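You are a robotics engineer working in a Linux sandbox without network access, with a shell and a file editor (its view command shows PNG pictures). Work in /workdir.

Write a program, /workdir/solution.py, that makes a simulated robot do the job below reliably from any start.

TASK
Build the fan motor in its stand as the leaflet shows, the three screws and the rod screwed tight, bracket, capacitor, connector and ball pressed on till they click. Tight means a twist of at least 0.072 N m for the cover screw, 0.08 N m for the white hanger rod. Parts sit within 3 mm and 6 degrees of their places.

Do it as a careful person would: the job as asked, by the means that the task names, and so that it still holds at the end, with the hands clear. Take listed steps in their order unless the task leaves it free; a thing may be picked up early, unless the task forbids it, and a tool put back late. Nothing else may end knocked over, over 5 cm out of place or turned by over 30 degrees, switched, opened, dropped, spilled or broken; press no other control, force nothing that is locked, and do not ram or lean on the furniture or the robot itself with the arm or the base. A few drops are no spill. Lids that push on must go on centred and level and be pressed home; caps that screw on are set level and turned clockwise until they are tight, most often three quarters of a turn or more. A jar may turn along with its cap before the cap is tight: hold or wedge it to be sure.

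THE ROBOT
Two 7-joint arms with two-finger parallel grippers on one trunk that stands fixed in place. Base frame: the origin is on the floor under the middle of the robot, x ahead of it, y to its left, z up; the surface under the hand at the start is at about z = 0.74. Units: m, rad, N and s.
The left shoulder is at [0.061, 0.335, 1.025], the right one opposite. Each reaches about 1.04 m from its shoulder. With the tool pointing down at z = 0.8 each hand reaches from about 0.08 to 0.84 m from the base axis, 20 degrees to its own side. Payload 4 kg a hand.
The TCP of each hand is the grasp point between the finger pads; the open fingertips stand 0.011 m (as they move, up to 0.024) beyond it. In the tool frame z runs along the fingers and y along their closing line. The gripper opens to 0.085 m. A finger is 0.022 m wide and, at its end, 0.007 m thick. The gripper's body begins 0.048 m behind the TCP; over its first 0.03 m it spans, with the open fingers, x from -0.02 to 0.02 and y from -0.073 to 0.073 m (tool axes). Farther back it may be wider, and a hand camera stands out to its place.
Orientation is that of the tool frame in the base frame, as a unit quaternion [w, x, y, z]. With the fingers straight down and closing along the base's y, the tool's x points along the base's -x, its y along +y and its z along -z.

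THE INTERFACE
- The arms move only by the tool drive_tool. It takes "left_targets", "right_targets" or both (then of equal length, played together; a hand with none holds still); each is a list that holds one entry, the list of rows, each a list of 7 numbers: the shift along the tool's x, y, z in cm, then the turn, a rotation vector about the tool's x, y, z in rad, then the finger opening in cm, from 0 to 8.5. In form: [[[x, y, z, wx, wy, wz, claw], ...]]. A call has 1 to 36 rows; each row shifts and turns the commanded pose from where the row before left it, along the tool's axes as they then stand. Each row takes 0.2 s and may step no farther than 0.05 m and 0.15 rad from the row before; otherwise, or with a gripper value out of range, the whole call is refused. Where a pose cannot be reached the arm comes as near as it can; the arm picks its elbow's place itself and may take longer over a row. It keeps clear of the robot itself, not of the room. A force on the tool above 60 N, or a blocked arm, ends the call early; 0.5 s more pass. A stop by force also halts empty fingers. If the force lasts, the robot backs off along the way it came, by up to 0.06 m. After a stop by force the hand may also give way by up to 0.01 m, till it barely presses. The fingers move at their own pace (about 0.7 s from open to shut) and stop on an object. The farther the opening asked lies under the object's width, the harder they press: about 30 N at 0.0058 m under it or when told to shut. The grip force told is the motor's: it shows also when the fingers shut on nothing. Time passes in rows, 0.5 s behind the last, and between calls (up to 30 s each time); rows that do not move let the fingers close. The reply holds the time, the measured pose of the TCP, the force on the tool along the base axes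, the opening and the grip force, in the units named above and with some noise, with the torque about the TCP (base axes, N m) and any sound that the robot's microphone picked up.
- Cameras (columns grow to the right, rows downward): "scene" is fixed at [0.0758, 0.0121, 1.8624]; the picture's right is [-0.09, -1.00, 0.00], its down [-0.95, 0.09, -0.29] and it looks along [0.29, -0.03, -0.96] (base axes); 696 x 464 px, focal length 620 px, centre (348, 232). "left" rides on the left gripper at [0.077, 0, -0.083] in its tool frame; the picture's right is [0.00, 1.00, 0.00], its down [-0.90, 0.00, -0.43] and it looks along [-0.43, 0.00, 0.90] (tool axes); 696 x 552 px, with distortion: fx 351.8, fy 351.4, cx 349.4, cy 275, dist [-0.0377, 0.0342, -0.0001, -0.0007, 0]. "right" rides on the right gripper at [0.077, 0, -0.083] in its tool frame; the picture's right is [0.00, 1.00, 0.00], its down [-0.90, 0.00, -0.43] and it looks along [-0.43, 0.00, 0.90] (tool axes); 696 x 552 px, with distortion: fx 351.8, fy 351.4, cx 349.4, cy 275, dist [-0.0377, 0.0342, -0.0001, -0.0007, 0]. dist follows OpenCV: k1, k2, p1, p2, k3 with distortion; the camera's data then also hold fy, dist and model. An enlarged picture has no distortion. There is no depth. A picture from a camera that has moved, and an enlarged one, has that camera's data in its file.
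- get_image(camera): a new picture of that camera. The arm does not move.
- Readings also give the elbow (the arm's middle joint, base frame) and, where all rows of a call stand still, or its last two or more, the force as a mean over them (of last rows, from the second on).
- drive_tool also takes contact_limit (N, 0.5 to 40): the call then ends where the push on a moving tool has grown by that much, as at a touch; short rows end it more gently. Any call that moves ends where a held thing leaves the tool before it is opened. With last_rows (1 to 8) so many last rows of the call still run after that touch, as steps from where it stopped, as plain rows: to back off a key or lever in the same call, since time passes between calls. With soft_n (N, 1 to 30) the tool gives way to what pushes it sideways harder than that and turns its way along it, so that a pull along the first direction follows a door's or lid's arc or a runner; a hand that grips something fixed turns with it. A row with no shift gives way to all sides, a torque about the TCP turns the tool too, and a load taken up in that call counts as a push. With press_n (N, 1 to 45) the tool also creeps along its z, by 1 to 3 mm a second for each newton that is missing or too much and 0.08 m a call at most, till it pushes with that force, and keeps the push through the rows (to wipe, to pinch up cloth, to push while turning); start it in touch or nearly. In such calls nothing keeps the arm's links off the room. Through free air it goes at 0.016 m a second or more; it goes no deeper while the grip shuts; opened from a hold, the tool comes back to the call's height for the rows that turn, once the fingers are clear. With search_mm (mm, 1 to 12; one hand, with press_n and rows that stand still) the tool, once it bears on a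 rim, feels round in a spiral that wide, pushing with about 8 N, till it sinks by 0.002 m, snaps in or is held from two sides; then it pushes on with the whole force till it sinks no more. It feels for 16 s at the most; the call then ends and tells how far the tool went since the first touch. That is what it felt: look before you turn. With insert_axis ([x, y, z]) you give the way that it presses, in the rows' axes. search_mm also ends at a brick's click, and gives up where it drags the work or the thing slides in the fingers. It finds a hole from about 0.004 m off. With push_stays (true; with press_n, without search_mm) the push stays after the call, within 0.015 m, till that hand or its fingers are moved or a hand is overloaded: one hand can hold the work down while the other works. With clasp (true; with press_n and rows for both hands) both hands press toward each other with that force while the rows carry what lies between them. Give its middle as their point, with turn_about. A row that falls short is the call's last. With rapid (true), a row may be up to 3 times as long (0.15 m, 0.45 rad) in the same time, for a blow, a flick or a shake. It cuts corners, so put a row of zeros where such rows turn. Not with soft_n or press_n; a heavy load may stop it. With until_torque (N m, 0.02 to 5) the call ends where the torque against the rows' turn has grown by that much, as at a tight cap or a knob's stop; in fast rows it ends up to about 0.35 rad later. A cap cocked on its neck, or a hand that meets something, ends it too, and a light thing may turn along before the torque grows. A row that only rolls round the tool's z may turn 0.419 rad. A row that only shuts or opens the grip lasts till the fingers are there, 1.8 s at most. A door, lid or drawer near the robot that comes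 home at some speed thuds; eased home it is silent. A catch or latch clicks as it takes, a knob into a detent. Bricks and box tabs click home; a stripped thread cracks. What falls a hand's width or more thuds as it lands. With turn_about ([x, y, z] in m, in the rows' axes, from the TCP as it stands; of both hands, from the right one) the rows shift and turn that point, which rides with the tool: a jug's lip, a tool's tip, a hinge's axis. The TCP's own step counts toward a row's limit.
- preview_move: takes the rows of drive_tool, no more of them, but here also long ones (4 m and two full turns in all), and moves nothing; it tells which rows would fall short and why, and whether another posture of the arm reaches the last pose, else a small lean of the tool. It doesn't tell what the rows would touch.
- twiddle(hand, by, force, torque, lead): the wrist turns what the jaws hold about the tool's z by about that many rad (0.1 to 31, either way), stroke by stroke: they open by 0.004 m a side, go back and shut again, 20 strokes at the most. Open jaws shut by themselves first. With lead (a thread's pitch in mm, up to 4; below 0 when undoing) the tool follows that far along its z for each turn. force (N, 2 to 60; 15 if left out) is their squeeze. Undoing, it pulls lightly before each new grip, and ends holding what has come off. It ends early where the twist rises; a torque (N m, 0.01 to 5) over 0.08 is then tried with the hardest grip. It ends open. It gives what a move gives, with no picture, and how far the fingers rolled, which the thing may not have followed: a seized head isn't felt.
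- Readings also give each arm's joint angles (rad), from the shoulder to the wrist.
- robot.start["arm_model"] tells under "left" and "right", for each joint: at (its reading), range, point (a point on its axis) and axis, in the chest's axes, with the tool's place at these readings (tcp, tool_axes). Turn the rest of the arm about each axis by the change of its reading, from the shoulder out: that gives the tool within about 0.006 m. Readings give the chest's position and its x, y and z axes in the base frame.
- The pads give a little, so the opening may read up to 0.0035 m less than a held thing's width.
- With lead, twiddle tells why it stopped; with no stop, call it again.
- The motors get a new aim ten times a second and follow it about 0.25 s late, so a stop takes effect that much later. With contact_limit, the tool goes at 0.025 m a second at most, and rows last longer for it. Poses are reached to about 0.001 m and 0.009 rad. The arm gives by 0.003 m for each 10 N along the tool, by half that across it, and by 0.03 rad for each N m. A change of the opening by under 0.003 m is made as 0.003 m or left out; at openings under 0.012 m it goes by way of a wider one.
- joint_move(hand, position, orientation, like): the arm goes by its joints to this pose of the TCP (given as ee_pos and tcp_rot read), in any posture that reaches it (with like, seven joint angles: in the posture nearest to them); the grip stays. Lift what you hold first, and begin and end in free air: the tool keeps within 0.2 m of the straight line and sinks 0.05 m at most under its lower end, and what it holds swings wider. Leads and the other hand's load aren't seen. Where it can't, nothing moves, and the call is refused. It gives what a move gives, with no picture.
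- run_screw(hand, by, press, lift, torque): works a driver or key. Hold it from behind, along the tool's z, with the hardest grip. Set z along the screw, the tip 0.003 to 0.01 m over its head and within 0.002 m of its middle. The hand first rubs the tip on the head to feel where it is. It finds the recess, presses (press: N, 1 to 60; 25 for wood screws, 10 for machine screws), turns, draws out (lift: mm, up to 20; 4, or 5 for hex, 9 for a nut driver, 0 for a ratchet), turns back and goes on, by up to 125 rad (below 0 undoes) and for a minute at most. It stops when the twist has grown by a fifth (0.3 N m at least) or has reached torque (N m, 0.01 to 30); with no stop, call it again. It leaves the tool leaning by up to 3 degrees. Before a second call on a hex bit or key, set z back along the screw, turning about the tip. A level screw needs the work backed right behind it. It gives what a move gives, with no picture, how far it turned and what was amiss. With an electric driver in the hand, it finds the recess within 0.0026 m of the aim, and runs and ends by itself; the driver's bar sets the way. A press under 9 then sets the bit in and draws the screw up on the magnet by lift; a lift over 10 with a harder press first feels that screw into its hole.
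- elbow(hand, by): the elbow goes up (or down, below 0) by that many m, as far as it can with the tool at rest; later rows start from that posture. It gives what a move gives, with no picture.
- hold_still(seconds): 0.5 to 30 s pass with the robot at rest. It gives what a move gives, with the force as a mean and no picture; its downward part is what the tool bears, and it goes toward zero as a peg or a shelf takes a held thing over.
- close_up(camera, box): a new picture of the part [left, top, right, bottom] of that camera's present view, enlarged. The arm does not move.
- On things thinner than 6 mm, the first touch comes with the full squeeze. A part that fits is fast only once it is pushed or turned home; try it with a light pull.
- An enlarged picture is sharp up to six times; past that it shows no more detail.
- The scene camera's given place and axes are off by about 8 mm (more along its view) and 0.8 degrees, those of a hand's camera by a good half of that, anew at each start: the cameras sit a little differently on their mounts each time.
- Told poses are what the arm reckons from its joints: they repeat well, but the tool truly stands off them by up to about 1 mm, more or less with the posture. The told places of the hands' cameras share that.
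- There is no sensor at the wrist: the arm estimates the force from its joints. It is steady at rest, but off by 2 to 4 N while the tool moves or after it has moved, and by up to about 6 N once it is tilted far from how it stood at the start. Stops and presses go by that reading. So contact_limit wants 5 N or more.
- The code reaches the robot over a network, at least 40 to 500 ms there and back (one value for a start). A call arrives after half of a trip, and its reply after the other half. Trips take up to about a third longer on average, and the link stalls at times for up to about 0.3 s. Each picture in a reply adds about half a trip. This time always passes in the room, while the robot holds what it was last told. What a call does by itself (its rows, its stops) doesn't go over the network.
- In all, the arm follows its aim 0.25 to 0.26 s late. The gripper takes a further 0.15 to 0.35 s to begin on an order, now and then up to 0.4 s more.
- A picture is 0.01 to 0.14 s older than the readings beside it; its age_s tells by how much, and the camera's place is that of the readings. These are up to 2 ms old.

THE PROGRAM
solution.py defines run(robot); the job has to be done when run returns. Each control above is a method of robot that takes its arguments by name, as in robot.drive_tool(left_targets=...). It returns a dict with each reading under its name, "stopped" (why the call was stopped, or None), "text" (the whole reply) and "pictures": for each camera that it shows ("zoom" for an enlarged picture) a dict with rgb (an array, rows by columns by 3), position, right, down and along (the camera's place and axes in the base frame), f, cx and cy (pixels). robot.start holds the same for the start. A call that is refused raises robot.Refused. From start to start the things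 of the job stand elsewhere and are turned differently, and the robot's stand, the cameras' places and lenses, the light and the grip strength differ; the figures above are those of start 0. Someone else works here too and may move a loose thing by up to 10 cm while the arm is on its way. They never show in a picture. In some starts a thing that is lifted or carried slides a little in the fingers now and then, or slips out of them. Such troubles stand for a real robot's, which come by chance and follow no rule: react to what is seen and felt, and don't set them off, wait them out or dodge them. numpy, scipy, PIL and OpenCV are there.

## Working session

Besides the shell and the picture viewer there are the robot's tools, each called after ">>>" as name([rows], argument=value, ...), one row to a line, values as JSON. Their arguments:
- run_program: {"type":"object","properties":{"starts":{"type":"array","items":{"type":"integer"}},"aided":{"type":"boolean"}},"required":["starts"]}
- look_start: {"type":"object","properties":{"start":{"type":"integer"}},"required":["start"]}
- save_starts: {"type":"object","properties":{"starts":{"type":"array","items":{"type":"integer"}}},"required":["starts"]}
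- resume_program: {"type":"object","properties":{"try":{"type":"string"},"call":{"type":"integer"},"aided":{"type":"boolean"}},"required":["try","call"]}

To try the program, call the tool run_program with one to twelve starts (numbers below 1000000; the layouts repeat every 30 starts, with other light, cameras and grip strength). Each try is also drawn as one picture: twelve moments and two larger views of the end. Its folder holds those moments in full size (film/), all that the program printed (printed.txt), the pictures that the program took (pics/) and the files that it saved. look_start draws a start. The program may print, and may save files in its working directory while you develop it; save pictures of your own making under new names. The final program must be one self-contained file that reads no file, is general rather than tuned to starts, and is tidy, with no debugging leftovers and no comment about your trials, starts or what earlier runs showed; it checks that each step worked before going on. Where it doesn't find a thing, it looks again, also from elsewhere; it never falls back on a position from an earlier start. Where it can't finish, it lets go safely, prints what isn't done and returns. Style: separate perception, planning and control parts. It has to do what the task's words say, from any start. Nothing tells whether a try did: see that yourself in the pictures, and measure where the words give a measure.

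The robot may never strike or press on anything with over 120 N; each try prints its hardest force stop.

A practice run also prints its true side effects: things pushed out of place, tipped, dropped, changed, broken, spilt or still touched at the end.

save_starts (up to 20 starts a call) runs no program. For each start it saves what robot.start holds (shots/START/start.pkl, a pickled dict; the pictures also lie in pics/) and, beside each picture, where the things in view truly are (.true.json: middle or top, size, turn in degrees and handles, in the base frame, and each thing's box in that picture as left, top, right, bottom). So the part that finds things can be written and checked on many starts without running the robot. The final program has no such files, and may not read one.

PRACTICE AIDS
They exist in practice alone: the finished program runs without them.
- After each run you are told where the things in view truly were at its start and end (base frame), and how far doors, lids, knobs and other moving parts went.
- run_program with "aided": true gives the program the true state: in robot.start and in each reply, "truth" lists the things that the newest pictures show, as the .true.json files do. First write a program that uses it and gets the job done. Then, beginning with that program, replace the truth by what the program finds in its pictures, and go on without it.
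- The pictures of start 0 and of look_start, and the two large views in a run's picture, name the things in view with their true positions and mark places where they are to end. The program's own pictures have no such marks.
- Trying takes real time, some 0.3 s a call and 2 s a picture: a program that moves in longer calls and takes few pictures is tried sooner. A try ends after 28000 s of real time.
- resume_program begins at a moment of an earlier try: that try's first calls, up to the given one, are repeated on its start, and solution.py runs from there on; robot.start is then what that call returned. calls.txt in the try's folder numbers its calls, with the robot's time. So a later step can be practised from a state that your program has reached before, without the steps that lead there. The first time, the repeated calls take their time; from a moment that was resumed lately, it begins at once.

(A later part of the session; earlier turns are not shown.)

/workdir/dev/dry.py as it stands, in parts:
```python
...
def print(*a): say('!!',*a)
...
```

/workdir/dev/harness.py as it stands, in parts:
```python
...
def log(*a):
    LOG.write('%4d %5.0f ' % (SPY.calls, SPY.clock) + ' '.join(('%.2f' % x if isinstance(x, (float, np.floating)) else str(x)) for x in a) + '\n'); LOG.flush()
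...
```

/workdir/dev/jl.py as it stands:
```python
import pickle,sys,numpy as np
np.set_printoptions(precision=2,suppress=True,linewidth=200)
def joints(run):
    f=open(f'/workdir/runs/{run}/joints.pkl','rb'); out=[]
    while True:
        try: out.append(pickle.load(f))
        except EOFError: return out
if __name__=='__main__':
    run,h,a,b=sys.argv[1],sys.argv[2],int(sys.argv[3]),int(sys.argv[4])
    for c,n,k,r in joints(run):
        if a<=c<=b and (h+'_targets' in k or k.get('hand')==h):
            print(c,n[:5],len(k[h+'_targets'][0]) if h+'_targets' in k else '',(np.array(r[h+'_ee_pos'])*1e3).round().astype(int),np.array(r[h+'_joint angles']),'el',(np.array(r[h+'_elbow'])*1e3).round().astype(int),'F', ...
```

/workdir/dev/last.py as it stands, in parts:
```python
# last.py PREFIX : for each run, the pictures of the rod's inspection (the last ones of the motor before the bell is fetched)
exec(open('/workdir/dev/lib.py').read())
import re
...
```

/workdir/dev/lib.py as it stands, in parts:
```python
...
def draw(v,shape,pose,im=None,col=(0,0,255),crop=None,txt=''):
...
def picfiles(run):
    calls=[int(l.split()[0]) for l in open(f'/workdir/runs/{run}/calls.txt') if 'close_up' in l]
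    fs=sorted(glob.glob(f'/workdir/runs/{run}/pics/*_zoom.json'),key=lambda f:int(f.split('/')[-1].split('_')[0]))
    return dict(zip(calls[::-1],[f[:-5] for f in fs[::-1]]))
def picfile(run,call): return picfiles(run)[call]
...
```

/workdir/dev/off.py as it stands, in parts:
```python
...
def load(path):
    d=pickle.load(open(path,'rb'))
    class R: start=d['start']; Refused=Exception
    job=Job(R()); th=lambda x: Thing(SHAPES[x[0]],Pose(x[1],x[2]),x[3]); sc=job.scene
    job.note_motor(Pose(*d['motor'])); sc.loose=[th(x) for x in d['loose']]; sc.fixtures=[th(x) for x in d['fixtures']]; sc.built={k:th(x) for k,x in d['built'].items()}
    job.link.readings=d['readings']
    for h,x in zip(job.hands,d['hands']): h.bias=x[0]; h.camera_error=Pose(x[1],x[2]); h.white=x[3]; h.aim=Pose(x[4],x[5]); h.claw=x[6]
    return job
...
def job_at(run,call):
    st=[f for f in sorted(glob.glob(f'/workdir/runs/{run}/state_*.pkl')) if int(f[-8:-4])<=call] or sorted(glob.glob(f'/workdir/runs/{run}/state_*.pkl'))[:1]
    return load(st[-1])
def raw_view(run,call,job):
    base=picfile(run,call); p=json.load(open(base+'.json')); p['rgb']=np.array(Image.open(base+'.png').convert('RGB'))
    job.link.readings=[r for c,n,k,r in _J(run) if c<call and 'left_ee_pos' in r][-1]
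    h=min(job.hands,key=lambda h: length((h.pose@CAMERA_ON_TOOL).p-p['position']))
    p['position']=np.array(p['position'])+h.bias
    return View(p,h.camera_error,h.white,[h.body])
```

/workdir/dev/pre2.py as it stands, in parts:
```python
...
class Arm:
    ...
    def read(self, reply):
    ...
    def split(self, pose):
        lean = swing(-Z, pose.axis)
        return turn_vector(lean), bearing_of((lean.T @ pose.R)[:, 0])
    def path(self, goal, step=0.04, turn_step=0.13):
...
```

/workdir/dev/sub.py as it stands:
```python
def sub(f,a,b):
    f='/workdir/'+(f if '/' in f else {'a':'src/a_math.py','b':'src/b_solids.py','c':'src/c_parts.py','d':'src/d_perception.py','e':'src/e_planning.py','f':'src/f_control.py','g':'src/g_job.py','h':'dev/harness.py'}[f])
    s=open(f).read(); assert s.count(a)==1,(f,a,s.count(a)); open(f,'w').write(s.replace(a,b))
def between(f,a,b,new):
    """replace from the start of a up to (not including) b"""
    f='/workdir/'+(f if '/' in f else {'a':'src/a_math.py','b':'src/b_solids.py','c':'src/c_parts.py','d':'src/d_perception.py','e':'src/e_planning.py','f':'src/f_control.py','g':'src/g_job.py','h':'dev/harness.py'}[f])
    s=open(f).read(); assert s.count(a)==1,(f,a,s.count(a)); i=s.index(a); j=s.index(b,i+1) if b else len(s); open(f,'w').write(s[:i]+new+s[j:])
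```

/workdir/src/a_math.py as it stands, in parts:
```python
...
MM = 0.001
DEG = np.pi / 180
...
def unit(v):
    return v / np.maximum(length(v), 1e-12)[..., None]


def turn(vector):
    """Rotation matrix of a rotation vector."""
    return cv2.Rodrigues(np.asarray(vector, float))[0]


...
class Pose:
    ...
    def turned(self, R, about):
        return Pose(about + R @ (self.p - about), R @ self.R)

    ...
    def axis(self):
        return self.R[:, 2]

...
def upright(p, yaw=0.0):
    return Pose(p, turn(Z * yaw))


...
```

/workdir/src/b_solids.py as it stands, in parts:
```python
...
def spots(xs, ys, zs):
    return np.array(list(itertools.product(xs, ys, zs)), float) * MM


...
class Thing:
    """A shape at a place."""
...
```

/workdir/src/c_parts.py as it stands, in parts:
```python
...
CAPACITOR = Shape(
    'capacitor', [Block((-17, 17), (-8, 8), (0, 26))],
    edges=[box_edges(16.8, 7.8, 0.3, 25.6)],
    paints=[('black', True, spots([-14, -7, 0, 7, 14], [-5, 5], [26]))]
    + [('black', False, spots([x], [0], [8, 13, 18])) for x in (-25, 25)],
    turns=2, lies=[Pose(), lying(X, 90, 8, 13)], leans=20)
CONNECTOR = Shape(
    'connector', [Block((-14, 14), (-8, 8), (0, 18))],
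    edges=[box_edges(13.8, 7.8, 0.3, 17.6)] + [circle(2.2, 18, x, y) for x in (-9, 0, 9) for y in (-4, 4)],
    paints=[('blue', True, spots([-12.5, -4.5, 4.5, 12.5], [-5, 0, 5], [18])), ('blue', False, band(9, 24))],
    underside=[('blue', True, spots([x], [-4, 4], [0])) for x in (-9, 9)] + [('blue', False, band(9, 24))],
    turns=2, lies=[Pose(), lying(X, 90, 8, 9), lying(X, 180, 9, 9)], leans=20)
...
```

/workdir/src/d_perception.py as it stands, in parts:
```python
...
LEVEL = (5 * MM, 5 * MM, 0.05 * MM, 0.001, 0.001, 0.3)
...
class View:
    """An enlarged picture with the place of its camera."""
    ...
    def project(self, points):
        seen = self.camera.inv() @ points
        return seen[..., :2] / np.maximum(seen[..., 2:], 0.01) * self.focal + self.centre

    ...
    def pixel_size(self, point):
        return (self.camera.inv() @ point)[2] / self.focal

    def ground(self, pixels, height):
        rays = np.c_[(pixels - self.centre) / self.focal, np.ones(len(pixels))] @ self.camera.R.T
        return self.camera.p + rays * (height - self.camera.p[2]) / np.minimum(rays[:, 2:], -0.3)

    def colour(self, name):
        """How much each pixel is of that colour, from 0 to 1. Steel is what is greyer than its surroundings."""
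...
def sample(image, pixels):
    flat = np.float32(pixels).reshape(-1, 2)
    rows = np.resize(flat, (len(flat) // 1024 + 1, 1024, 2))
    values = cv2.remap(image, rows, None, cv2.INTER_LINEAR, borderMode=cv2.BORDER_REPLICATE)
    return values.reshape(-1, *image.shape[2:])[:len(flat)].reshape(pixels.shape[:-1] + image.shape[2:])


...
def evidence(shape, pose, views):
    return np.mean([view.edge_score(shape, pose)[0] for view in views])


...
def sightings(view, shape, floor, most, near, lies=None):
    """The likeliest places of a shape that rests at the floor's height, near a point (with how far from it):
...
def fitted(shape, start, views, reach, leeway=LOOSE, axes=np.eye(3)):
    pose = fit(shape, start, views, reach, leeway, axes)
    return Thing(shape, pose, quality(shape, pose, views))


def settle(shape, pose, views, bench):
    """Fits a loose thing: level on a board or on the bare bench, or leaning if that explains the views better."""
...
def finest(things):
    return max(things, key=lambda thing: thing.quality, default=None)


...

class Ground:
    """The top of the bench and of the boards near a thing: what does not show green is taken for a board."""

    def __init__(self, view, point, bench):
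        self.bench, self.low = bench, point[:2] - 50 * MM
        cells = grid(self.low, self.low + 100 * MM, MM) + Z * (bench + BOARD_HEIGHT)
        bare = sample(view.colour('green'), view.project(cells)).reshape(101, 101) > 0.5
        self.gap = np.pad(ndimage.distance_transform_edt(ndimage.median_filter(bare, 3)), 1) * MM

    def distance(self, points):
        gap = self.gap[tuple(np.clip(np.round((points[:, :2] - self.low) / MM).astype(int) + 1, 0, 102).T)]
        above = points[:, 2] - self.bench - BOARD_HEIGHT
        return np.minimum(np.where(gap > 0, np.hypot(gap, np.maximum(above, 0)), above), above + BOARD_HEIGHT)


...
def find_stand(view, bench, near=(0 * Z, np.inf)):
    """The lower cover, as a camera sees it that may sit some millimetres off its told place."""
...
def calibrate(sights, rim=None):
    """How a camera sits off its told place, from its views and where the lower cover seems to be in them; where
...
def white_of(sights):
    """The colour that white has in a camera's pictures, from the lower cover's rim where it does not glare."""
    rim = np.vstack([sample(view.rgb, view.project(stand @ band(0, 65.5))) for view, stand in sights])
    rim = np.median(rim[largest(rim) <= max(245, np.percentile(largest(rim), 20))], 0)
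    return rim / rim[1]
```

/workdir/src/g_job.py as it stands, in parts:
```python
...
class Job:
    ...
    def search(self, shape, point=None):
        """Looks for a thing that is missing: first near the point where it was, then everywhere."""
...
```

View /tmp/m.png

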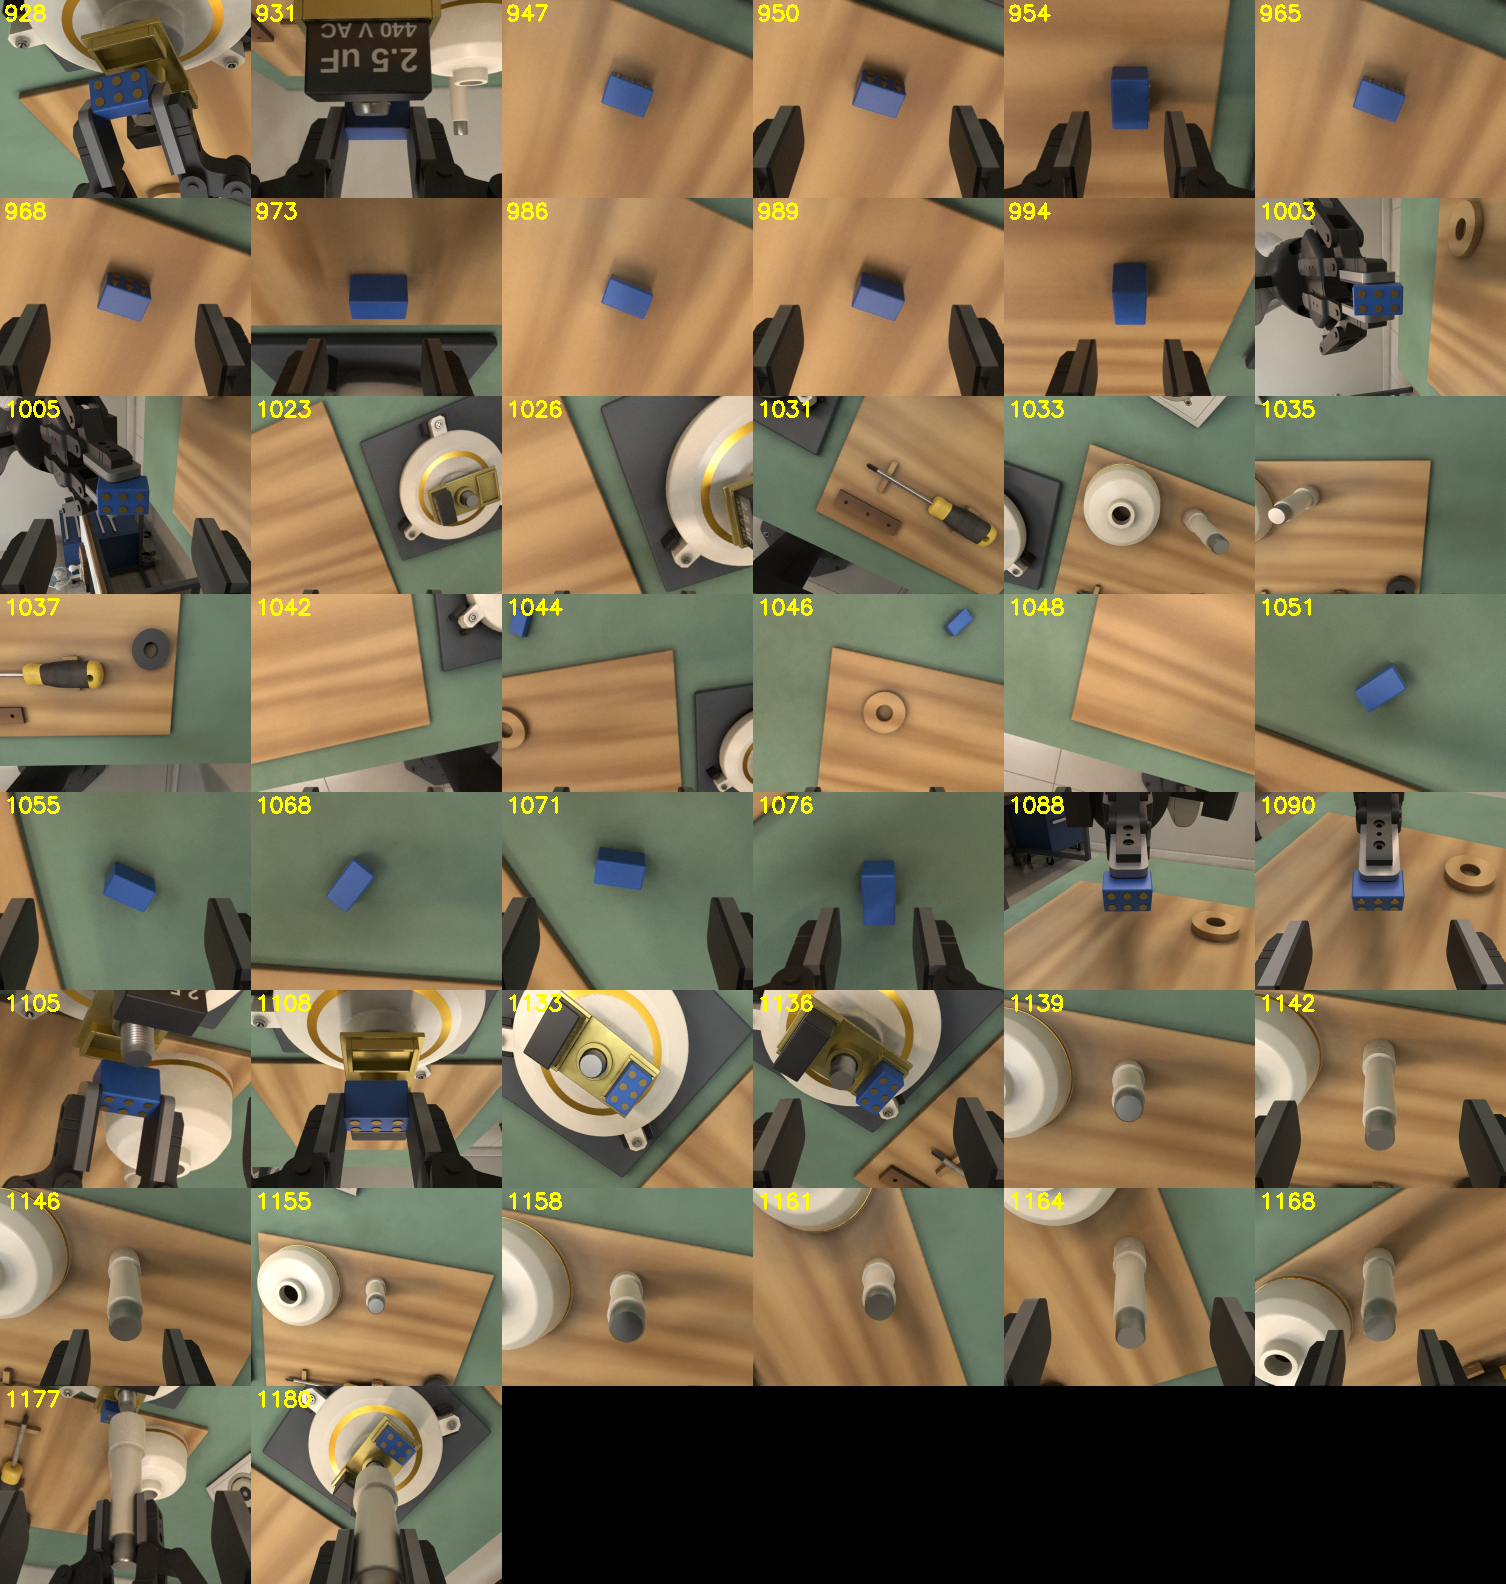

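```bash
cd /workdir; cat dev/dry.py; ls dev/scenes | wc -l; ls dev/scenes | head -5; ls shots | wc -l
```

```text
# dry run with mock perception: python3 dev/dry.py part nparts [names]
exec(open('/workdir/dev/off.py').read())
import os,traceback
src=open('/workdir/dev/ev.py').read().split("if __name__")[0].split('\n',2)[2]; exec(src)
cv2.setNumThreads(1)
def scenes():
    os.makedirs('/workdir/dev/scenes',exist_ok=True)
    for name,make in cases():
        def get(name=name,make=make):
            f=f'/workdir/dev/scenes/{name}.pkl'
            if not os.path.exists(f):
                V,motor,T=make(); bench=motor.p[2]-RIM_HEIGHT
                found=recognise(V,[s.shape for s in leaflet_steps()]+[STRIP,DRIVER],motor,[Thing(LOWER_COVER,motor)]); out=[]
                for t in found:
                    v=min(V,key=lambda v:np.abs((v.project(t.middle)-v.size/2)/v.size).max()); v.explain([]); g=Ground(v,t.middle,bench)
                    out.append((t.shape.name,t.pose.p,t.pose.R,t.quality,g.__dict__))
                pickle.dump((motor.p,motor.R,out),open(f,'wb'))
            return pickle.load(open(f,'rb'))
        yield name,get
START=pickle.load(open('/workdir/runs/029_start5/state_0588.pkl','rb'))['start']
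class Fake:
    start=START; Refused=KeyError
    def hold_still(s,**k): return dict(START,text='')
    def joint_move(s,**k): say('[SWING]'); return dict(START,text='')
OUT=[]
def say(*a): OUT.append(' '.join(map(str,a)))
Hand.pose=property(lambda h:getattr(h,'aim',Pose())); Hand.opening=property(lambda h:h.load.width if getattr(h,'load',None) else getattr(h,'claw',.06))
def jts(h):
    a=h.arm; q=np.array([-a.side*bearing_of(a.wrist(h.aim)),.5,0,1.6,0,1.1,-a.side*a.roll(h.aim)])
    for _ in range(12): q+=a.towards(h.aim,q,np.arange(7)!=2)[0]
    return q
def play(h,poses,rest=0,**o):
    h.rows=getattr(h,'rows',0)+len(poses)+3
    for g in poses:
        if isinstance(g,Pose): h.aim=g
        else: h.claw=g
    if isinstance(g:=poses[-1] if len(poses) else None,Pose) and not h.arm.spans(g): say('[beyond %s %s]'%(h.name,(g.p*1e3).round()))
    return False
Hand.twisted=False; Hand.reading=(lambda old:lambda h,w:old(h,w) if w!='joint angles' or not hasattr(h,'aim') else jts(h))(Hand.reading); Hand.swing_to=lambda h,g:(say('[SWING]'),setattr(h,'aim',g)); Hand.play=play; Hand.raise_elbow=lambda h:None; Linkage.leg=lambda a,j,p:len(p); Hand.holds=lambda h,w:True; Hand.push=lambda h,*a:setattr(h.link,'snapped',True); Hand.twiddle=lambda *a:True
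class FV:
    hands=[]
    def explain(s,t): pass
    def edge_score(s,*a): return [1]
Hand.picture=lambda *a:FV()
def fit(shape,pose,*a): return pose
def held_pose(thing,tool,views):
    if len(views)<2: say('[ONE VIEW %s %s %s %s]'%(thing.shape.name,(tool.p*1e3).round(),tool.axis.round(1),LASTF))
    return thing.pose
def spot(shape,guess,*a): return Thing(shape,guess)
def looks_seated(*a): return True
def turned_round(t,v,s): return upright(t.pose.p,JOB[0].scene.motor.yaw+0.01)
JOB=[0]
def screw_head(s,v): return s
def likeness(*a): return 1
Job.nip_screw=(lambda old:lambda *a:old(*a) or True)(Job.nip_screw)
def examine(job,hand,thing):
    job.look_twice(hand,thing,open_side(thing,job.scene.near(thing.middle,0.05,but=thing),hand.arm.azimuth(thing.middle)+int(os.environ.get('WISH',0)))); return thing,getattr(thing,'ground',Level(job.scene.bench+BOARD_HEIGHT))
Job.examine=examine
def sink(job,hand,goal):
    who=sys._getframe(1).f_code.co_name
    left={'lower':8,'gauge':8,'lay_down':12}.get(who,0)*MM
    if who=='pick' and sys._getframe(1).f_locals['beyond']: left=3*MM
    hand.feel(goal.shifted(Z*left)); return left
Job.sink=sink
_cg=Job.choose_grasp
def cg(job,hands,thing,*a):
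    g,p=_cg(job,hands,thing,*a)
    if not g: say('NOGRASP'); return g,p
    c=thing.footing.inv()@g.tool; lean=angle_between(c.axis,-Z)/DEG
    if (p!='work' and not (thing.shape is SCREW and p=='pass')) or g.opening-g.width<.013: say('%s:%s %s l%.0f o%.0f;'%(thing.shape.name,p,g.hand.name[0],lean,(g.opening-g.width)*1e3))
    return g,p
Job.choose_grasp=cg
_psl=plan_side_look
def plan_side_look(arm,outline,things,part,holder,ha):
    t=_psl(arm,outline,things,part,holder,ha); eye=t@CAMERA_ON_TOOL.p
    e=part.pose@part.shape.outline(part.pose.inv()@eye)[:,:3]
    SIDE.append((part.shape.name,holder.hides(e,eye).mean(),angle_between(eye-part.middle,holder.pose@CAMERA_ON_TOOL.p-part.middle)/DEG)); return t
SIDE=[]
_pm=plan_meeting
def plan_meeting(g,t,sc,*a):
    r=_pm(g,t,sc,*a)
    if r and g.load.shape is not SCREW:
        tk=r[0]@g.load.pose@r[1]; say('<%.0f/%.0f z%.0f>'%(angle_between(r[0].axis,-Z)/DEG,angle_between(tk.axis,-Z)/DEG,tk.p[2]*1e3))
    return r
class Failure(Exception):
    def __init__(s,m): LASTF[:]=[m]; super().__init__(m)
LASTF=[]
_p=print
def print(*a): say('!!',*a)
def make_job(get):
    p,R,things=get(); job=Job(Fake()); job.note_motor(Pose(p,R))
    for h in job.hands: h.aim=h.home; h.claw=.06
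    job.scene.fixtures=[Thing(LEAFLET,job.scene.motor@Pose([0.195,0.078,-RIM_HEIGHT]))]
    for n,q,R,ql,g in things:
        if n=='screw' and q[2]<p[2]-.035 and abs(q[1]-p[1]+.125)<.02: q=q+[.002,0,.008]
        t=Thing(SHAPES[n],Pose(q,R),ql); t.ground=Ground.__new__(Ground); t.ground.__dict__=g; job.note([t])
    JOB[0]=job
    if os.environ.get('FLIP'):
        rng=np.random.default_rng(int(p[0]*1e4))
        for k,t in enumerate(job.scene.loose):
            if t.shape in OVERTURNED_HOLDS: job.scene.loose[k]=Thing(t.shape,upright([*t.middle[:2],job.scene.bench+BOARD_HEIGHT],rng.uniform(0,7) if t.shape is not BRACKET else t.pose.yaw)@t.shape.lies[-1])
    job.set_up=lambda:None
    job.search=lambda *a:None
    return job
if __name__=='__main__':
    part,n=int(sys.argv[1]),int(sys.argv[2])
    for k,(name,get) in enumerate(scenes()):
        if k%n!=part or (len(sys.argv)>3 and not any(name.endswith(a) for a in sys.argv[3:])): continue
        job=make_job(get); t0=time.process_time(); OUT.clear(); job.persist=lambda name,a,most:Job.persist(job,name,a,2)
        try: job.build(); job.withdraw()
        except Failure as f: say('FAILED',f)
        except Exception: say(traceback.format_exc()[-200:].replace('\n',' '))
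        _p(name,'%.0fs rows %d'%(time.process_time()-t0,sum(h.rows for h in job.hands)),' '.join(OUT),flush=True)
    for s in dict.fromkeys(x[0] for x in SIDE):
        a=np.array([x[1:] for x in SIDE if x[0]==s]); _p(s,'hidden %.2f/%.2f angle %.0f/%.0f'%(np.median(a[:,0]),a[:,0].max(),np.median(a[:,1]),a[:,1].min()),end=' | ')
59
020_start1.pkl
020_start11.pkl
020_start2.pkl
020_start24.pkl
021_start10.pkl
30
```

```bash
cd /workdir; python3 - <<'P'
import sys
sys.path.insert(0,'dev')
from sub import *
sub('d',"""class Ground:
""",'''def turned_to_its_contacts(thing, views):
    """The connector's long faces differ only in the contacts on its top, which are holes in the blue. Where the
    views show none, the top is on a side that they do not show."""
    face = spots(np.arange(-11, 12), np.arange(-6, 7), [18])

    def contacts(pose):
        facing, view = max(((unit(view.camera.p - pose.p) @ pose.axis, view) for view in views), key=lambda pair: pair[0])
        if facing < 0.2:
            return 0.05 + 0.01 * evidence(CONNECTOR, pose, views)
        patch = np.ones((int(5.5 * MM / view.pixel_size(pose.p)),) * 2, np.uint8)
        holes = cv2.morphologyEx(np.float32(view.colour('blue')), cv2.MORPH_BLACKHAT, patch)
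        return sample(holes, view.project(pose @ face)).mean()

    poses = [thing.pose.turned(turn(thing.pose.R[:, 0] * k * np.pi / 2), thing.middle) for k in range(4)]
    pose = max(poses, key=contacts)
    return Thing(CONNECTOR, pose @ upright((0, 0, 0), np.pi * (pose.R[2, 1] < -0.7)), thing.quality)


class Ground:
''')
P
cat > /tmp/t11.py <<'P'
exec(open('/workdir/dev/lib.py').read())
run='039_start125'; ims=[]
src=open('/workdir/src/d_perception.py').read(); a=src.index('def turned_to_its_contacts'); b=src.index('class Ground')
exec(src[a:b].replace("    pose = max(poses, key=contacts)","    print('   ',[(p.axis.round(1),round(float(contacts(p)),3)) for p in poses]); pose = max(poses, key=contacts)"))
for c,fl in ((752,8),(755,8),(780,8),(783,8),(947,8),(950,8),(965,8),(968,8),(986,8),(989,8),(1051,0),(1055,0),(1068,0),(1071,0)):
    base=picfile(run,c); p=json.load(open(base+'.json')); p['rgb']=np.array(Image.open(base+'.png').convert('RGB')); v=View(p)
    mid=v.ground(v.size[None]/2,.748)[0]
    S=[fitted(CONNECTOR,q,[v],2*MM,LEVEL) for lie in CONNECTOR.lies for q in sightings(v,CONNECTOR,.74+fl*MM,1,(mid,.04),[lie])]
    t=finest(S); print(c,[(s.stance,round(s.quality,2)) for s in S]); r=turned_to_its_contacts(t,[v])
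    ims.append(draw(v,CONNECTOR,r.pose,crop=1.5,txt=f'{c} {r.stance}'))
    if c in (755,950,968,989): ims.append(cv2.cvtColor(np.uint8(255*v.colour('blue')),cv2.COLOR_GRAY2BGR)[70:470,150:550].copy())
while len(ims)%6: ims.append(ims[0]*0)
cv2.imwrite('/tmp/m.png',cv2.resize(np.vstack([np.hstack(ims[i:i+6]) for i in range(0,len(ims),6)]),None,fx=.6,fy=.6))
P
python3 /tmp/t11.py; python3 - <<'P'
import json,glob
f=sorted(glob.glob('/workdir/shots/*/pics/*scene*.true.json'))[3]; d=json.load(open(f))
for t in (d if isinstance(d,list) else d.get('things',d)): print(str(t)[:220])
P
```

```text
752 [('upright', np.float64(0.82)), ('fallen', np.float64(0.53)), ('overturned', np.float64(0.07))]
    [(array([ 0., -0.,  1.]), 0.399), (array([ 0.9, -0.4, -0. ]), 0.0), (array([-0.,  0., -1.]), 0.057), (array([-0.9,  0.4,  0. ]), 0.058)]
755 [('upright', np.float64(0.76)), ('fallen', np.float64(0.43)), ('overturned', np.float64(0.07))]
    [(array([0., 0., 1.]), 0.385), (array([ 0.9, -0.4, -0. ]), 0.119), (array([-0., -0., -1.]), 0.056), (array([-0.9,  0.4,  0. ]), 0.056)]
780 [('upright', np.float64(0.2)), ('fallen', np.float64(0.6)), ('overturned', np.float64(0.63))]
    [(array([ 0., -0., -1.]), 0.056), (array([-0.,  1., -0.]), -0.145), (array([-0.,  0.,  1.]), 0.0), (array([ 0., -1.,  0.]), 0.054)]
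783 [('upright', np.float64(0.26)), ('fallen', np.float64(0.23)), ('overturned', np.float64(0.18))]
    [(array([0., 0., 1.]), 0.0), (array([-0.1, -1. ,  0. ]), 0.055), (array([-0., -0., -1.]), 0.056), (array([ 0.1,  1. , -0. ]), 0.0)]
947 [('upright', np.float64(0.19)), ('fallen', np.float64(0.41)), ('overturned', np.float64(0.61))]
    [(array([ 0., -0., -1.]), 0.056), (array([-0.,  1., -0.]), 0.056), (array([-0.,  0.,  1.]), 0.0), (array([ 0., -1.,  0.]), 0.0)]
950 [('upright', np.float64(0.03)), ('fallen', np.float64(0.03)), ('overturned', np.float64(0.09))]
    [(array([-0.,  0., -1.]), 0.053), (array([-0.3,  1. ,  0. ]), 0.053), (array([ 0., -0.,  1.]), 0.099), (array([ 0.3, -1. , -0. ]), 0.0)]
965 [('upright', np.float64(0.2)), ('fallen', np.float64(0.54)), ('overturned', np.float64(0.62))]
    [(array([ 0., -0., -1.]), 0.056), (array([ 0.,  1., -0.]), 0.056), (array([-0.,  0.,  1.]), 0.0), (array([-0., -1.,  0.]), 0.0)]
968 [('upright', np.float64(0.07)), ('fallen', np.float64(0.08)), ('overturned', np.float64(0.1))]
    [(array([ 0.,  0., -1.]), 0.053), (array([-0.2,  1. ,  0. ]), 0.053), (array([-0., -0.,  1.]), 0.091), (array([ 0.2, -1. , -0. ]), 0.0)]
986 [('upright', np.float64(0.17)), ('fallen', np.float64(0.55)), ('overturned', np.float64(0.47))]
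    [(array([-0.,  1., -0.]), 0.056), (array([ 0., -0., -1.]), 0.054), (array([ 0., -1.,  0.]), 0.0), (array([-0.,  0.,  1.]), 0.0)]
989 [('upright', np.float64(0.03)), ('fallen', np.float64(0.35)), ('overturned', np.float64(0.08))]
    [(array([-0.,  1., -0.]), 0.054), (array([ 0., -0., -1.]), 0.054), (array([ 0., -1.,  0.]), 0.055), (array([-0.,  0.,  1.]), 0.083)]
1051 [('upright', np.float64(0.14)), ('fallen', np.float64(0.37)), ('overturned', np.float64(0.45))]
    [(array([-0.,  0., -1.]), 0.055), (array([-0.6, -0.8, -0. ]), 0.053), (array([ 0., -0.,  1.]), -0.002), (array([0.6, 0.8, 0. ]), 0.053)]
1055 [('upright', np.float64(0.19)), ('fallen', np.float64(0.4)), ('overturned', np.float64(0.44))]
    [(array([ 0., -0., -1.]), 0.054), (array([-0.6, -0.8,  0. ]), 0.052), (array([-0.,  0.,  1.]), 0.0), (array([ 0.6,  0.8, -0. ]), 0.126)]
1068 [('upright', np.float64(0.18)), ('fallen', np.float64(0.65)), ('overturned', np.float64(0.45))]
    [(array([ 0.6,  0.8, -0. ]), 0.057), (array([-0., -0., -1.]), 0.051), (array([-0.6, -0.8,  0. ]), 0.053), (array([0., 0., 1.]), 0.0)]
1071 [('upright', np.float64(0.23)), ('fallen', np.float64(0.49)), ('overturned', np.float64(0.52))]
    [(array([-0., -0., -1.]), 0.055), (array([-0.6, -0.8,  0. ]), 0.054), (array([0., 0., 1.]), 0.025), (array([ 0.6,  0.8, -0. ]), 0.165)]
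{'name': 'ball bearing', 'centre': [0.438, 0.163, 0.753], 'size': [0.035, 0.035, 0.011], 'yaw': -90.0, 'tilt': 0, 'foot_top_z': [0.748, 0.759], 'box': [356, 299, 380, 317]}
{'name': 'rotor ring', 'centre': [0.503, 0.383, 0.755], 'size': [0.124, 0.124, 0.014], 'yaw': -90.0, 'tilt': 0, 'foot_top_z': [0.748, 0.762], 'box': [190, 343, 297, 414]}
{'name': 'wound stator', 'centre': [0.653, 0.383, 0.802], 'size': [0.1, 0.1, 0.104], 'yaw': -90.0, 'tilt': 0, 'foot_top_z': [0.749, 0.854], 'box': [102, 275, 185, 362]}
{'name': 'brass spacer', 'centre': [0.438, 0.298, 0.753], 'size': [0.022, 0.021, 0.01], 'yaw': -90.0, 'tilt': 0, 'foot_top_z': [0.748, 0.758], 'box': [317, 347, 335, 363]}
{'name': 'ball bearing', 'centre': [0.396, 0.391, 0.751], 'size': [0.035, 0.035, 0.011], 'yaw': -81.0, 'tilt': 22, 'foot_top_z': [0.739, 0.764], 'box': [305, 391, 338, 422]}
{'name': 'upper motor cover', 'centre': [0.617, 0.218, 0.766], 'size': [0.154, 0.154, 0.037], 'yaw': -90.0, 'tilt': 0, 'foot_top_z': [0.748, 0.785], 'box': [199, 275, 300, 334]}
{'name': 'black collar', 'centre': [0.439, -0.256, 0.757], 'size': [0.022, 0.021, 0.018], 'yaw': 0.0, 'tilt': 0, 'foot_top_z': [0.748, 0.766], 'box': [442, 213, 453, 224]}
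{'name': 'white bell cover', 'centre': [0.663, -0.178, 0.783], 'size': [0.11, 0.11, 0.07], 'yaw': -90.0, 'tilt': 0, 'foot_top_z': [0.748, 0.818], 'box': [307, 184, 359, 227]}
{'name': 'cover screw', 'centre': [0.438, -0.148, 0.758], 'size': [0.009, 0.009, 0.02], 'yaw': -90.0, 'tilt': 0, 'foot_top_z': [0.748, 0.768]}
{'name': 'cover screw', 'centre': [0.481, -0.129, 0.751], 'size': [0.009, 0.009, 0.02], 'yaw': 65.0, 'tilt': 81, 'foot_top_z': [0.744, 0.758], 'box': [404, 234, 410, 242]}
{'name': 'cover screw', 'centre': [0.549, -0.231, 0.751], 'size': [0.009, 0.009, 0.02], 'yaw': 55.0, 'tilt': 81, 'foot_top_z': [0.744, 0.758]}
{'name': 'clip bracket', 'centre': [0.563, -0.168, 0.755], 'size': [0.076, 0.04, 0.014], 'yaw': -90.0, 'tilt': 0, 'foot_top_z': [0.748, 0.762], 'box': [359, 216, 391, 234]}
{'name': 'black box capacitor', 'centre': [0.43, -0.103, 0.753], 'size': [0.016, 0.034, 0.026], 'yaw': 90.0, 'tilt': 67, 'foot_top_z': [0.74, 0.766], 'box': [418, 238, 440, 255]}
{'name': 'blue connector', 'centre': [0.622, -0.269, 0.757], 'size': [0.016, 0.028, 0.018], 'yaw': 112.0, 'tilt': 0, 'foot_top_z': [0.748, 0.766], 'box': [362, 200, 375, 210]}
{'name': 'white hanger rod', 'centre': [0.678, -0.283, 0.807], 'size': [0.028, 0.028, 0.118], 'yaw': -90.0, 'tilt': 0, 'foot_top_z': [0.748, 0.866], 'box': [343, 151, 354, 194]}
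{'name': 'black hanger ball', 'centre': [0.7, -0.383, 0.759], 'size': [0.047, 0.047, 0.022], 'yaw': -150.0, 'tilt': 0, 'foot_top_z': [0.748, 0.77], 'box': [353, 179, 367, 192]}
```

View /tmp/m.png

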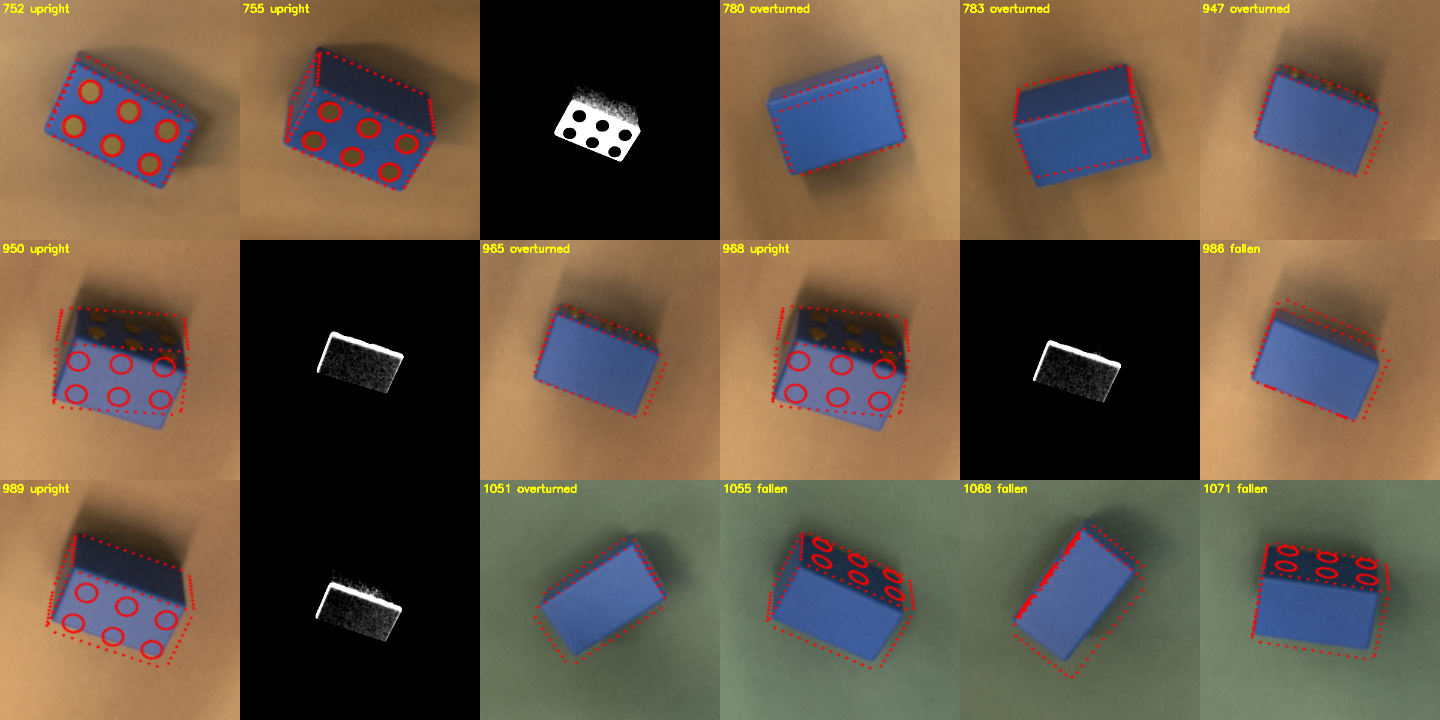

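```bash
cd /workdir; python3 - <<'P'
import sys
sys.path.insert(0,'dev')
from sub import *
between('d',"def turned_to_its_contacts","class Ground:",'''def turned_to_its_contacts(thing, views):
    """The connector's long faces differ only in the contacts on its top, which are specks that are less blue than
    their surroundings. Where the views show none, the top is on a side that they do not show."""
    def contacts(pose):
        facings = [unit(view.camera.p - thing.middle) @ pose.axis for view in views]
        if max(facings) < 0.25:
            return 0.06 + 0.01 * evidence(CONNECTOR, pose, views)
        view = views[np.argmax(facings)]
        blueness = cv2.GaussianBlur(np.log((view.rgb[..., 2] + 8) / (view.rgb[..., 0] + 8)), (0, 0), 1)
        patch = np.ones((int(5.5 * MM / view.pixel_size(pose.p)),) * 2, np.uint8)
        specks = np.float32(cv2.morphologyEx(blueness, cv2.MORPH_BLACKHAT, patch) > 0.35)
        return sample(specks, view.project(pose @ spots(np.arange(-11, 12), np.arange(-6, 7), [18]))).mean()

    pose = max((thing.pose.turned(turn(thing.pose.R[:, 0] * k * np.pi / 2), thing.middle) for k in range(4)), key=contacts)
    return Thing(CONNECTOR, pose @ upright((0, 0, 0), np.pi * (pose.R[2, 1] < -0.7)), thing.quality)


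''')
P
tail -n 3 dev/sub.py; grep -n "class Ground" src/d_perception.py
cat > dev/plain.py <<'P'
# views of a run without harness: cameras calibrated again from its first pictures
exec(open('/workdir/dev/lib.py').read())
def pic(run,c):
    base=picfile(run,c); p=json.load(open(base+'.json')); p['rgb']=np.array(Image.open(base+'.png').convert('RGB')); return p
@functools.lru_cache(None)
def cameras(run):
    cs=sorted(picfiles(run)); stand=find_stand(View(pic(run,cs[0])),.74); out={}; groups=[[]]
    for a,b in zip(cs[:14],cs[1:14]):
        if b-a>7 and len(groups[-1])>=4: groups.append([])
        groups[-1].append(b)
    for h,g in zip(('left','right'),groups):
        S=[(v,find_stand(v,.74,(stand.p,.025))) for v in (View(pic(run,c)) for c in g[:4])]; S=[s for s in S if s[1]]
        e,m,_=calibrate(S,.781); out[h]=(e,white_of(S),m)
    return out
def view(run,c,h): e,w,_=cameras(run)[h]; return View(pic(run,c),e,w)
P
cat > /tmp/t11.py <<'P'
exec(open('/workdir/dev/plain.py').read())
run='039_start125'; ims=[]
src=open('/workdir/src/d_perception.py').read(); a=src.index('def turned_to_its_contacts'); b=src.index('class Ground')
exec(src[a:b].replace("    pose = max((","    print('   ',[(p.axis.round(1),round(float(contacts(p)),3)) for p in (thing.pose.turned(turn(thing.pose.R[:, 0] * k * np.pi / 2), thing.middle) for k in range(4))]); pose = max(("))
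for cs,h in (((752,755),'right'),((780,783),'right'),((947,950),'left'),((965,968),'left'),((986,989),'left'),((1051,1055),'left'),((1068,1071),'right')):
    V=[view(run,c,h) for c in cs]; v=V[0]
    mid=v.ground(v.size[None]/2,.748)[0]
    S=[settle(CONNECTOR,q,V,.74) for lie in CONNECTOR.lies for q in sightings(v,CONNECTOR,.748,1,(mid,.04),[lie])]
    t=finest(S); print(cs,[(s.stance,round(float(s.quality),2)) for s in S]); r=turned_to_its_contacts(t,V)
    for v in V: ims.append(draw(v,CONNECTOR,r.pose,crop=1.5,txt=f'{cs} {r.stance}'))
while len(ims)%6: ims.append(ims[0]*0)
cv2.imwrite('/tmp/m.png',cv2.resize(np.vstack([np.hstack(ims[i:i+6]) for i in range(0,len(ims),6)]),None,fx=.6,fy=.6))
P
python3 /tmp/t11.py
```

```text
    """replace from the start of a up to (not including) b"""
    f='/workdir/'+(f if '/' in f else {'a':'src/a_math.py','b':'src/b_solids.py','c':'src/c_parts.py','d':'src/d_perception.py','e':'src/e_planning.py','f':'src/f_control.py','g':'src/g_job.py','h':'dev/harness.py'}[f])
    s=open(f).read(); assert s.count(a)==1,(f,a,s.count(a)); i=s.index(a); j=s.index(b,i+1) if b else len(s); open(f,'w').write(s[:i]+new+s[j:])
468:class Ground:
(752, 755) [('upright', 0.89), ('fallen', 0.53), ('overturned', 0.09)]
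    [(array([-0.,  0.,  1.]), 0.42), (array([ 0.9, -0.4,  0. ]), 0.0), (array([ 0., -0., -1.]), 0.069), (array([-0.9,  0.4, -0. ]), 0.066)]
(780, 783) [('upright', 0.28), ('fallen', 0.81), ('overturned', 0.77)]
    [(array([-0., -1.,  0.]), 0.069), (array([ 0., -0., -1.]), 0.067), (array([ 0.,  1., -0.]), 0.0), (array([-0.,  0.,  1.]), 0.0)]
(947, 950) [('upright', 0.23), ('fallen', 0.75), ('overturned', 0.6)]
    [(array([-0.,  1., -0.]), 0.068), (array([ 0., -0., -1.]), 0.066), (array([ 0., -1.,  0.]), 0.384), (array([-0.,  0.,  1.]), 0.0)]
(965, 968) [('upright', 0.21), ('fallen', 0.75), ('overturned', 0.66)]
    [(array([ 0.,  1., -0.]), 0.068), (array([-0., -0., -1.]), 0.066), (array([-0., -1.,  0.]), 0.374), (array([0., 0., 1.]), 0.0)]
(986, 989) [('upright', 0.31), ('fallen', 0.58), ('overturned', 0.84)]
    [(array([ 0., -0., -1.]), 0.068), (array([-0.,  1., -0.]), 0.066), (array([-0.,  0.,  1.]), 0.0), (array([ 0., -1.,  0.]), 0.0)]
(1051, 1055) [('upright', 0.3), ('fallen', 0.48), ('overturned', 0.79)]
    [(array([-0., -0., -1.]), 0.068), (array([-0.6, -0.8,  0. ]), 0.065), (array([0., 0., 1.]), 0.0), (array([ 0.6,  0.8, -0. ]), 0.0)]
(1068, 1071) [('upright', 0.1), ('fallen', 0.36), ('overturned', 0.27)]
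    [(array([ 0.6,  0.8, -0. ]), 0.0), (array([-0., -0., -1.]), 0.061), (array([-0.6, -0.8,  0. ]), 0.062), (array([0., 0., 1.]), 0.0)]
```

View /tmp/m.png

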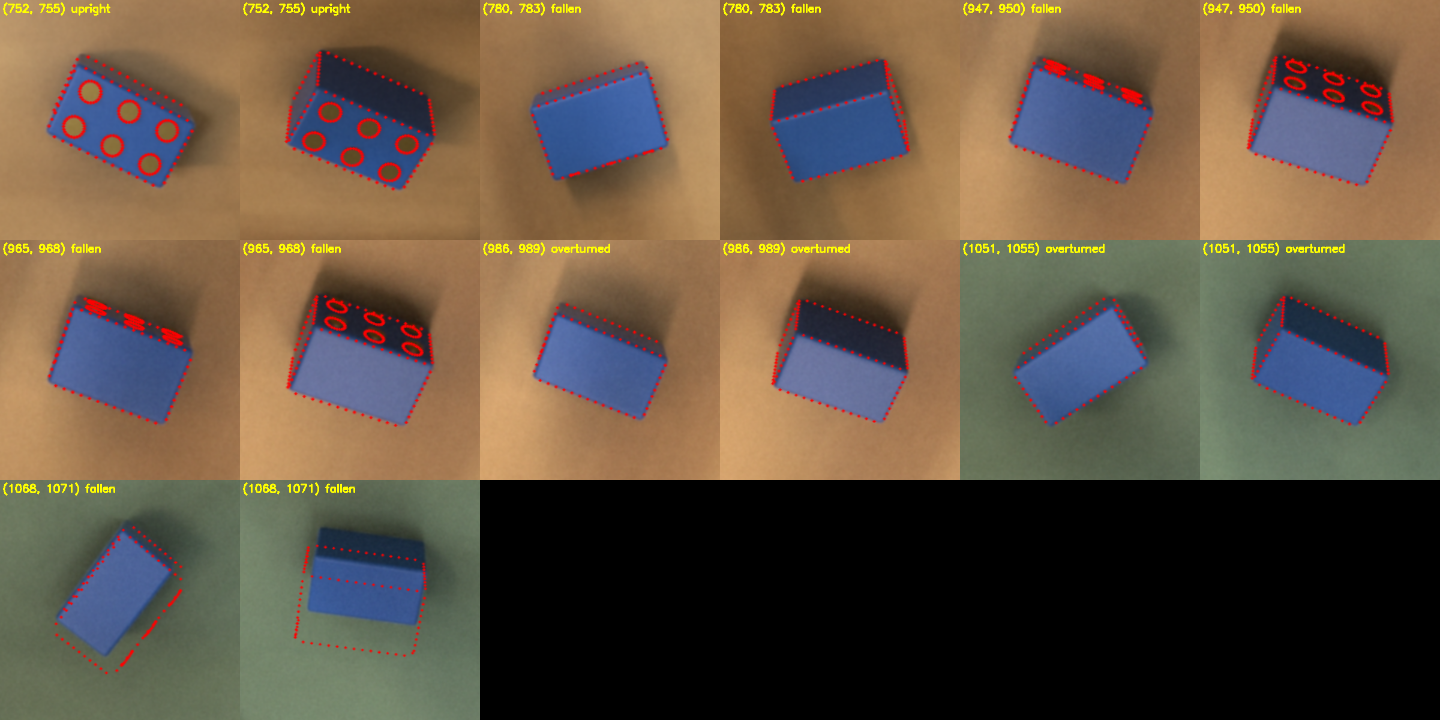

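```bash
cd /workdir; cat > /tmp/t12.py <<'P'
exec(open('/workdir/dev/off.py').read())
import re
def test(thing,view,side):
    face = spots(np.arange(-13, 13, 0.25), [8*side], np.linspace(3, 23, 100))
    patch=sample(view.rgb[..., 1], view.project(thing.pose @ face)).reshape(-1, 100)
    ink = patch.std(0)
    rows = np.flatnonzero(ink > 0.5 * ink.max())
    return np.diff(rows, append=0).argmax()/len(rows),patch,ink
ims=[]
for f in sorted(glob.glob('/workdir/runs/03[2-8]_*/log.txt')):
    run=f.split('/')[-2]
    for l in open(f):
        m=re.search(r'^ *(\d+) .*examined (\w+) capacitor q ([\d.]+) \((.*?)\) tilt 0.0 yaw ([\d.-]+)',l)
        if not m: continue
        c=int(m.group(1)); 
        try:
            job=job_at(run,c); cs=[k for k in sorted(picfiles(run)) if k<=c][-2:]; V=[raw_view(run,k,job) for k in cs]
        except Exception as e: print(run,e); continue
        t=Thing(CAPACITOR,upright(np.array([float(x) for x in m.group(4).split()])*MM-Z*.013,float(m.group(5))*DEG))
        fac=unit(V[1].camera.p-t.middle)@t.pose.R[:,1]
        if abs(fac)<.25: continue
        r,patch,ink=test(t,V[1],np.sign(fac)); print(run,c,'facing %.2f split %.2f ink %.1f'%(fac,r,ink.max()),end=' | ')
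        im=np.uint8(np.clip(patch.T[::-1]*200/np.percentile(patch,99),0,255)); ims.append(cv2.copyMakeBorder(im,2,2,2,2,0,value=255))
while len(ims)%12: ims.append(ims[0]*0)
cv2.imwrite('/tmp/m.png',np.vstack([np.hstack(ims[i:i+12]) for i in range(0,len(ims),12)]))
P
timeout 570 python3 /tmp/t12.py
```

```text
032_start33 714 facing -0.50 split 0.36 ink 19.3 | 032_start37 704 facing -0.49 split 0.36 ink 23.6 | 032_start37 728 facing -0.52 split 0.34 ink 22.6 | 032_start40 896 facing -0.26 split 0.36 ink 11.5 | 036_start45 777 facing -0.28 split 0.36 ink 14.0 | 036_start46 720 facing -0.30 split 0.37 ink 16.9 | 036_start48 726 facing -0.33 split 0.35 ink 16.8 | 036_start54 704 facing -0.35 split 0.34 ink 19.7 | 037_start61 805 facing -0.35 split 0.36 ink 17.6 | 037_start62 900 facing -0.38 split 0.34 ink 18.4 | 037_start66 691 facing -0.48 split 0.36 ink 25.1 | 037_start84 710 facing -0.34 split 0.36 ink 19.0 | 038_start112 797 facing -0.48 split 0.35 ink 22.0 | 038_start116 778 facing -0.55 split 0.36 ink 22.1 | 038_start91 768 facing -0.34 split 0.36 ink 17.4 | 038_start92 802 facing 0.28 split 0.36 ink 23.9 | 038_start94 749 facing -0.47 split 0.35 ink 20.7 | 038_start96 711 facing -0.47 split 0.35 ink 32.4 | 
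```

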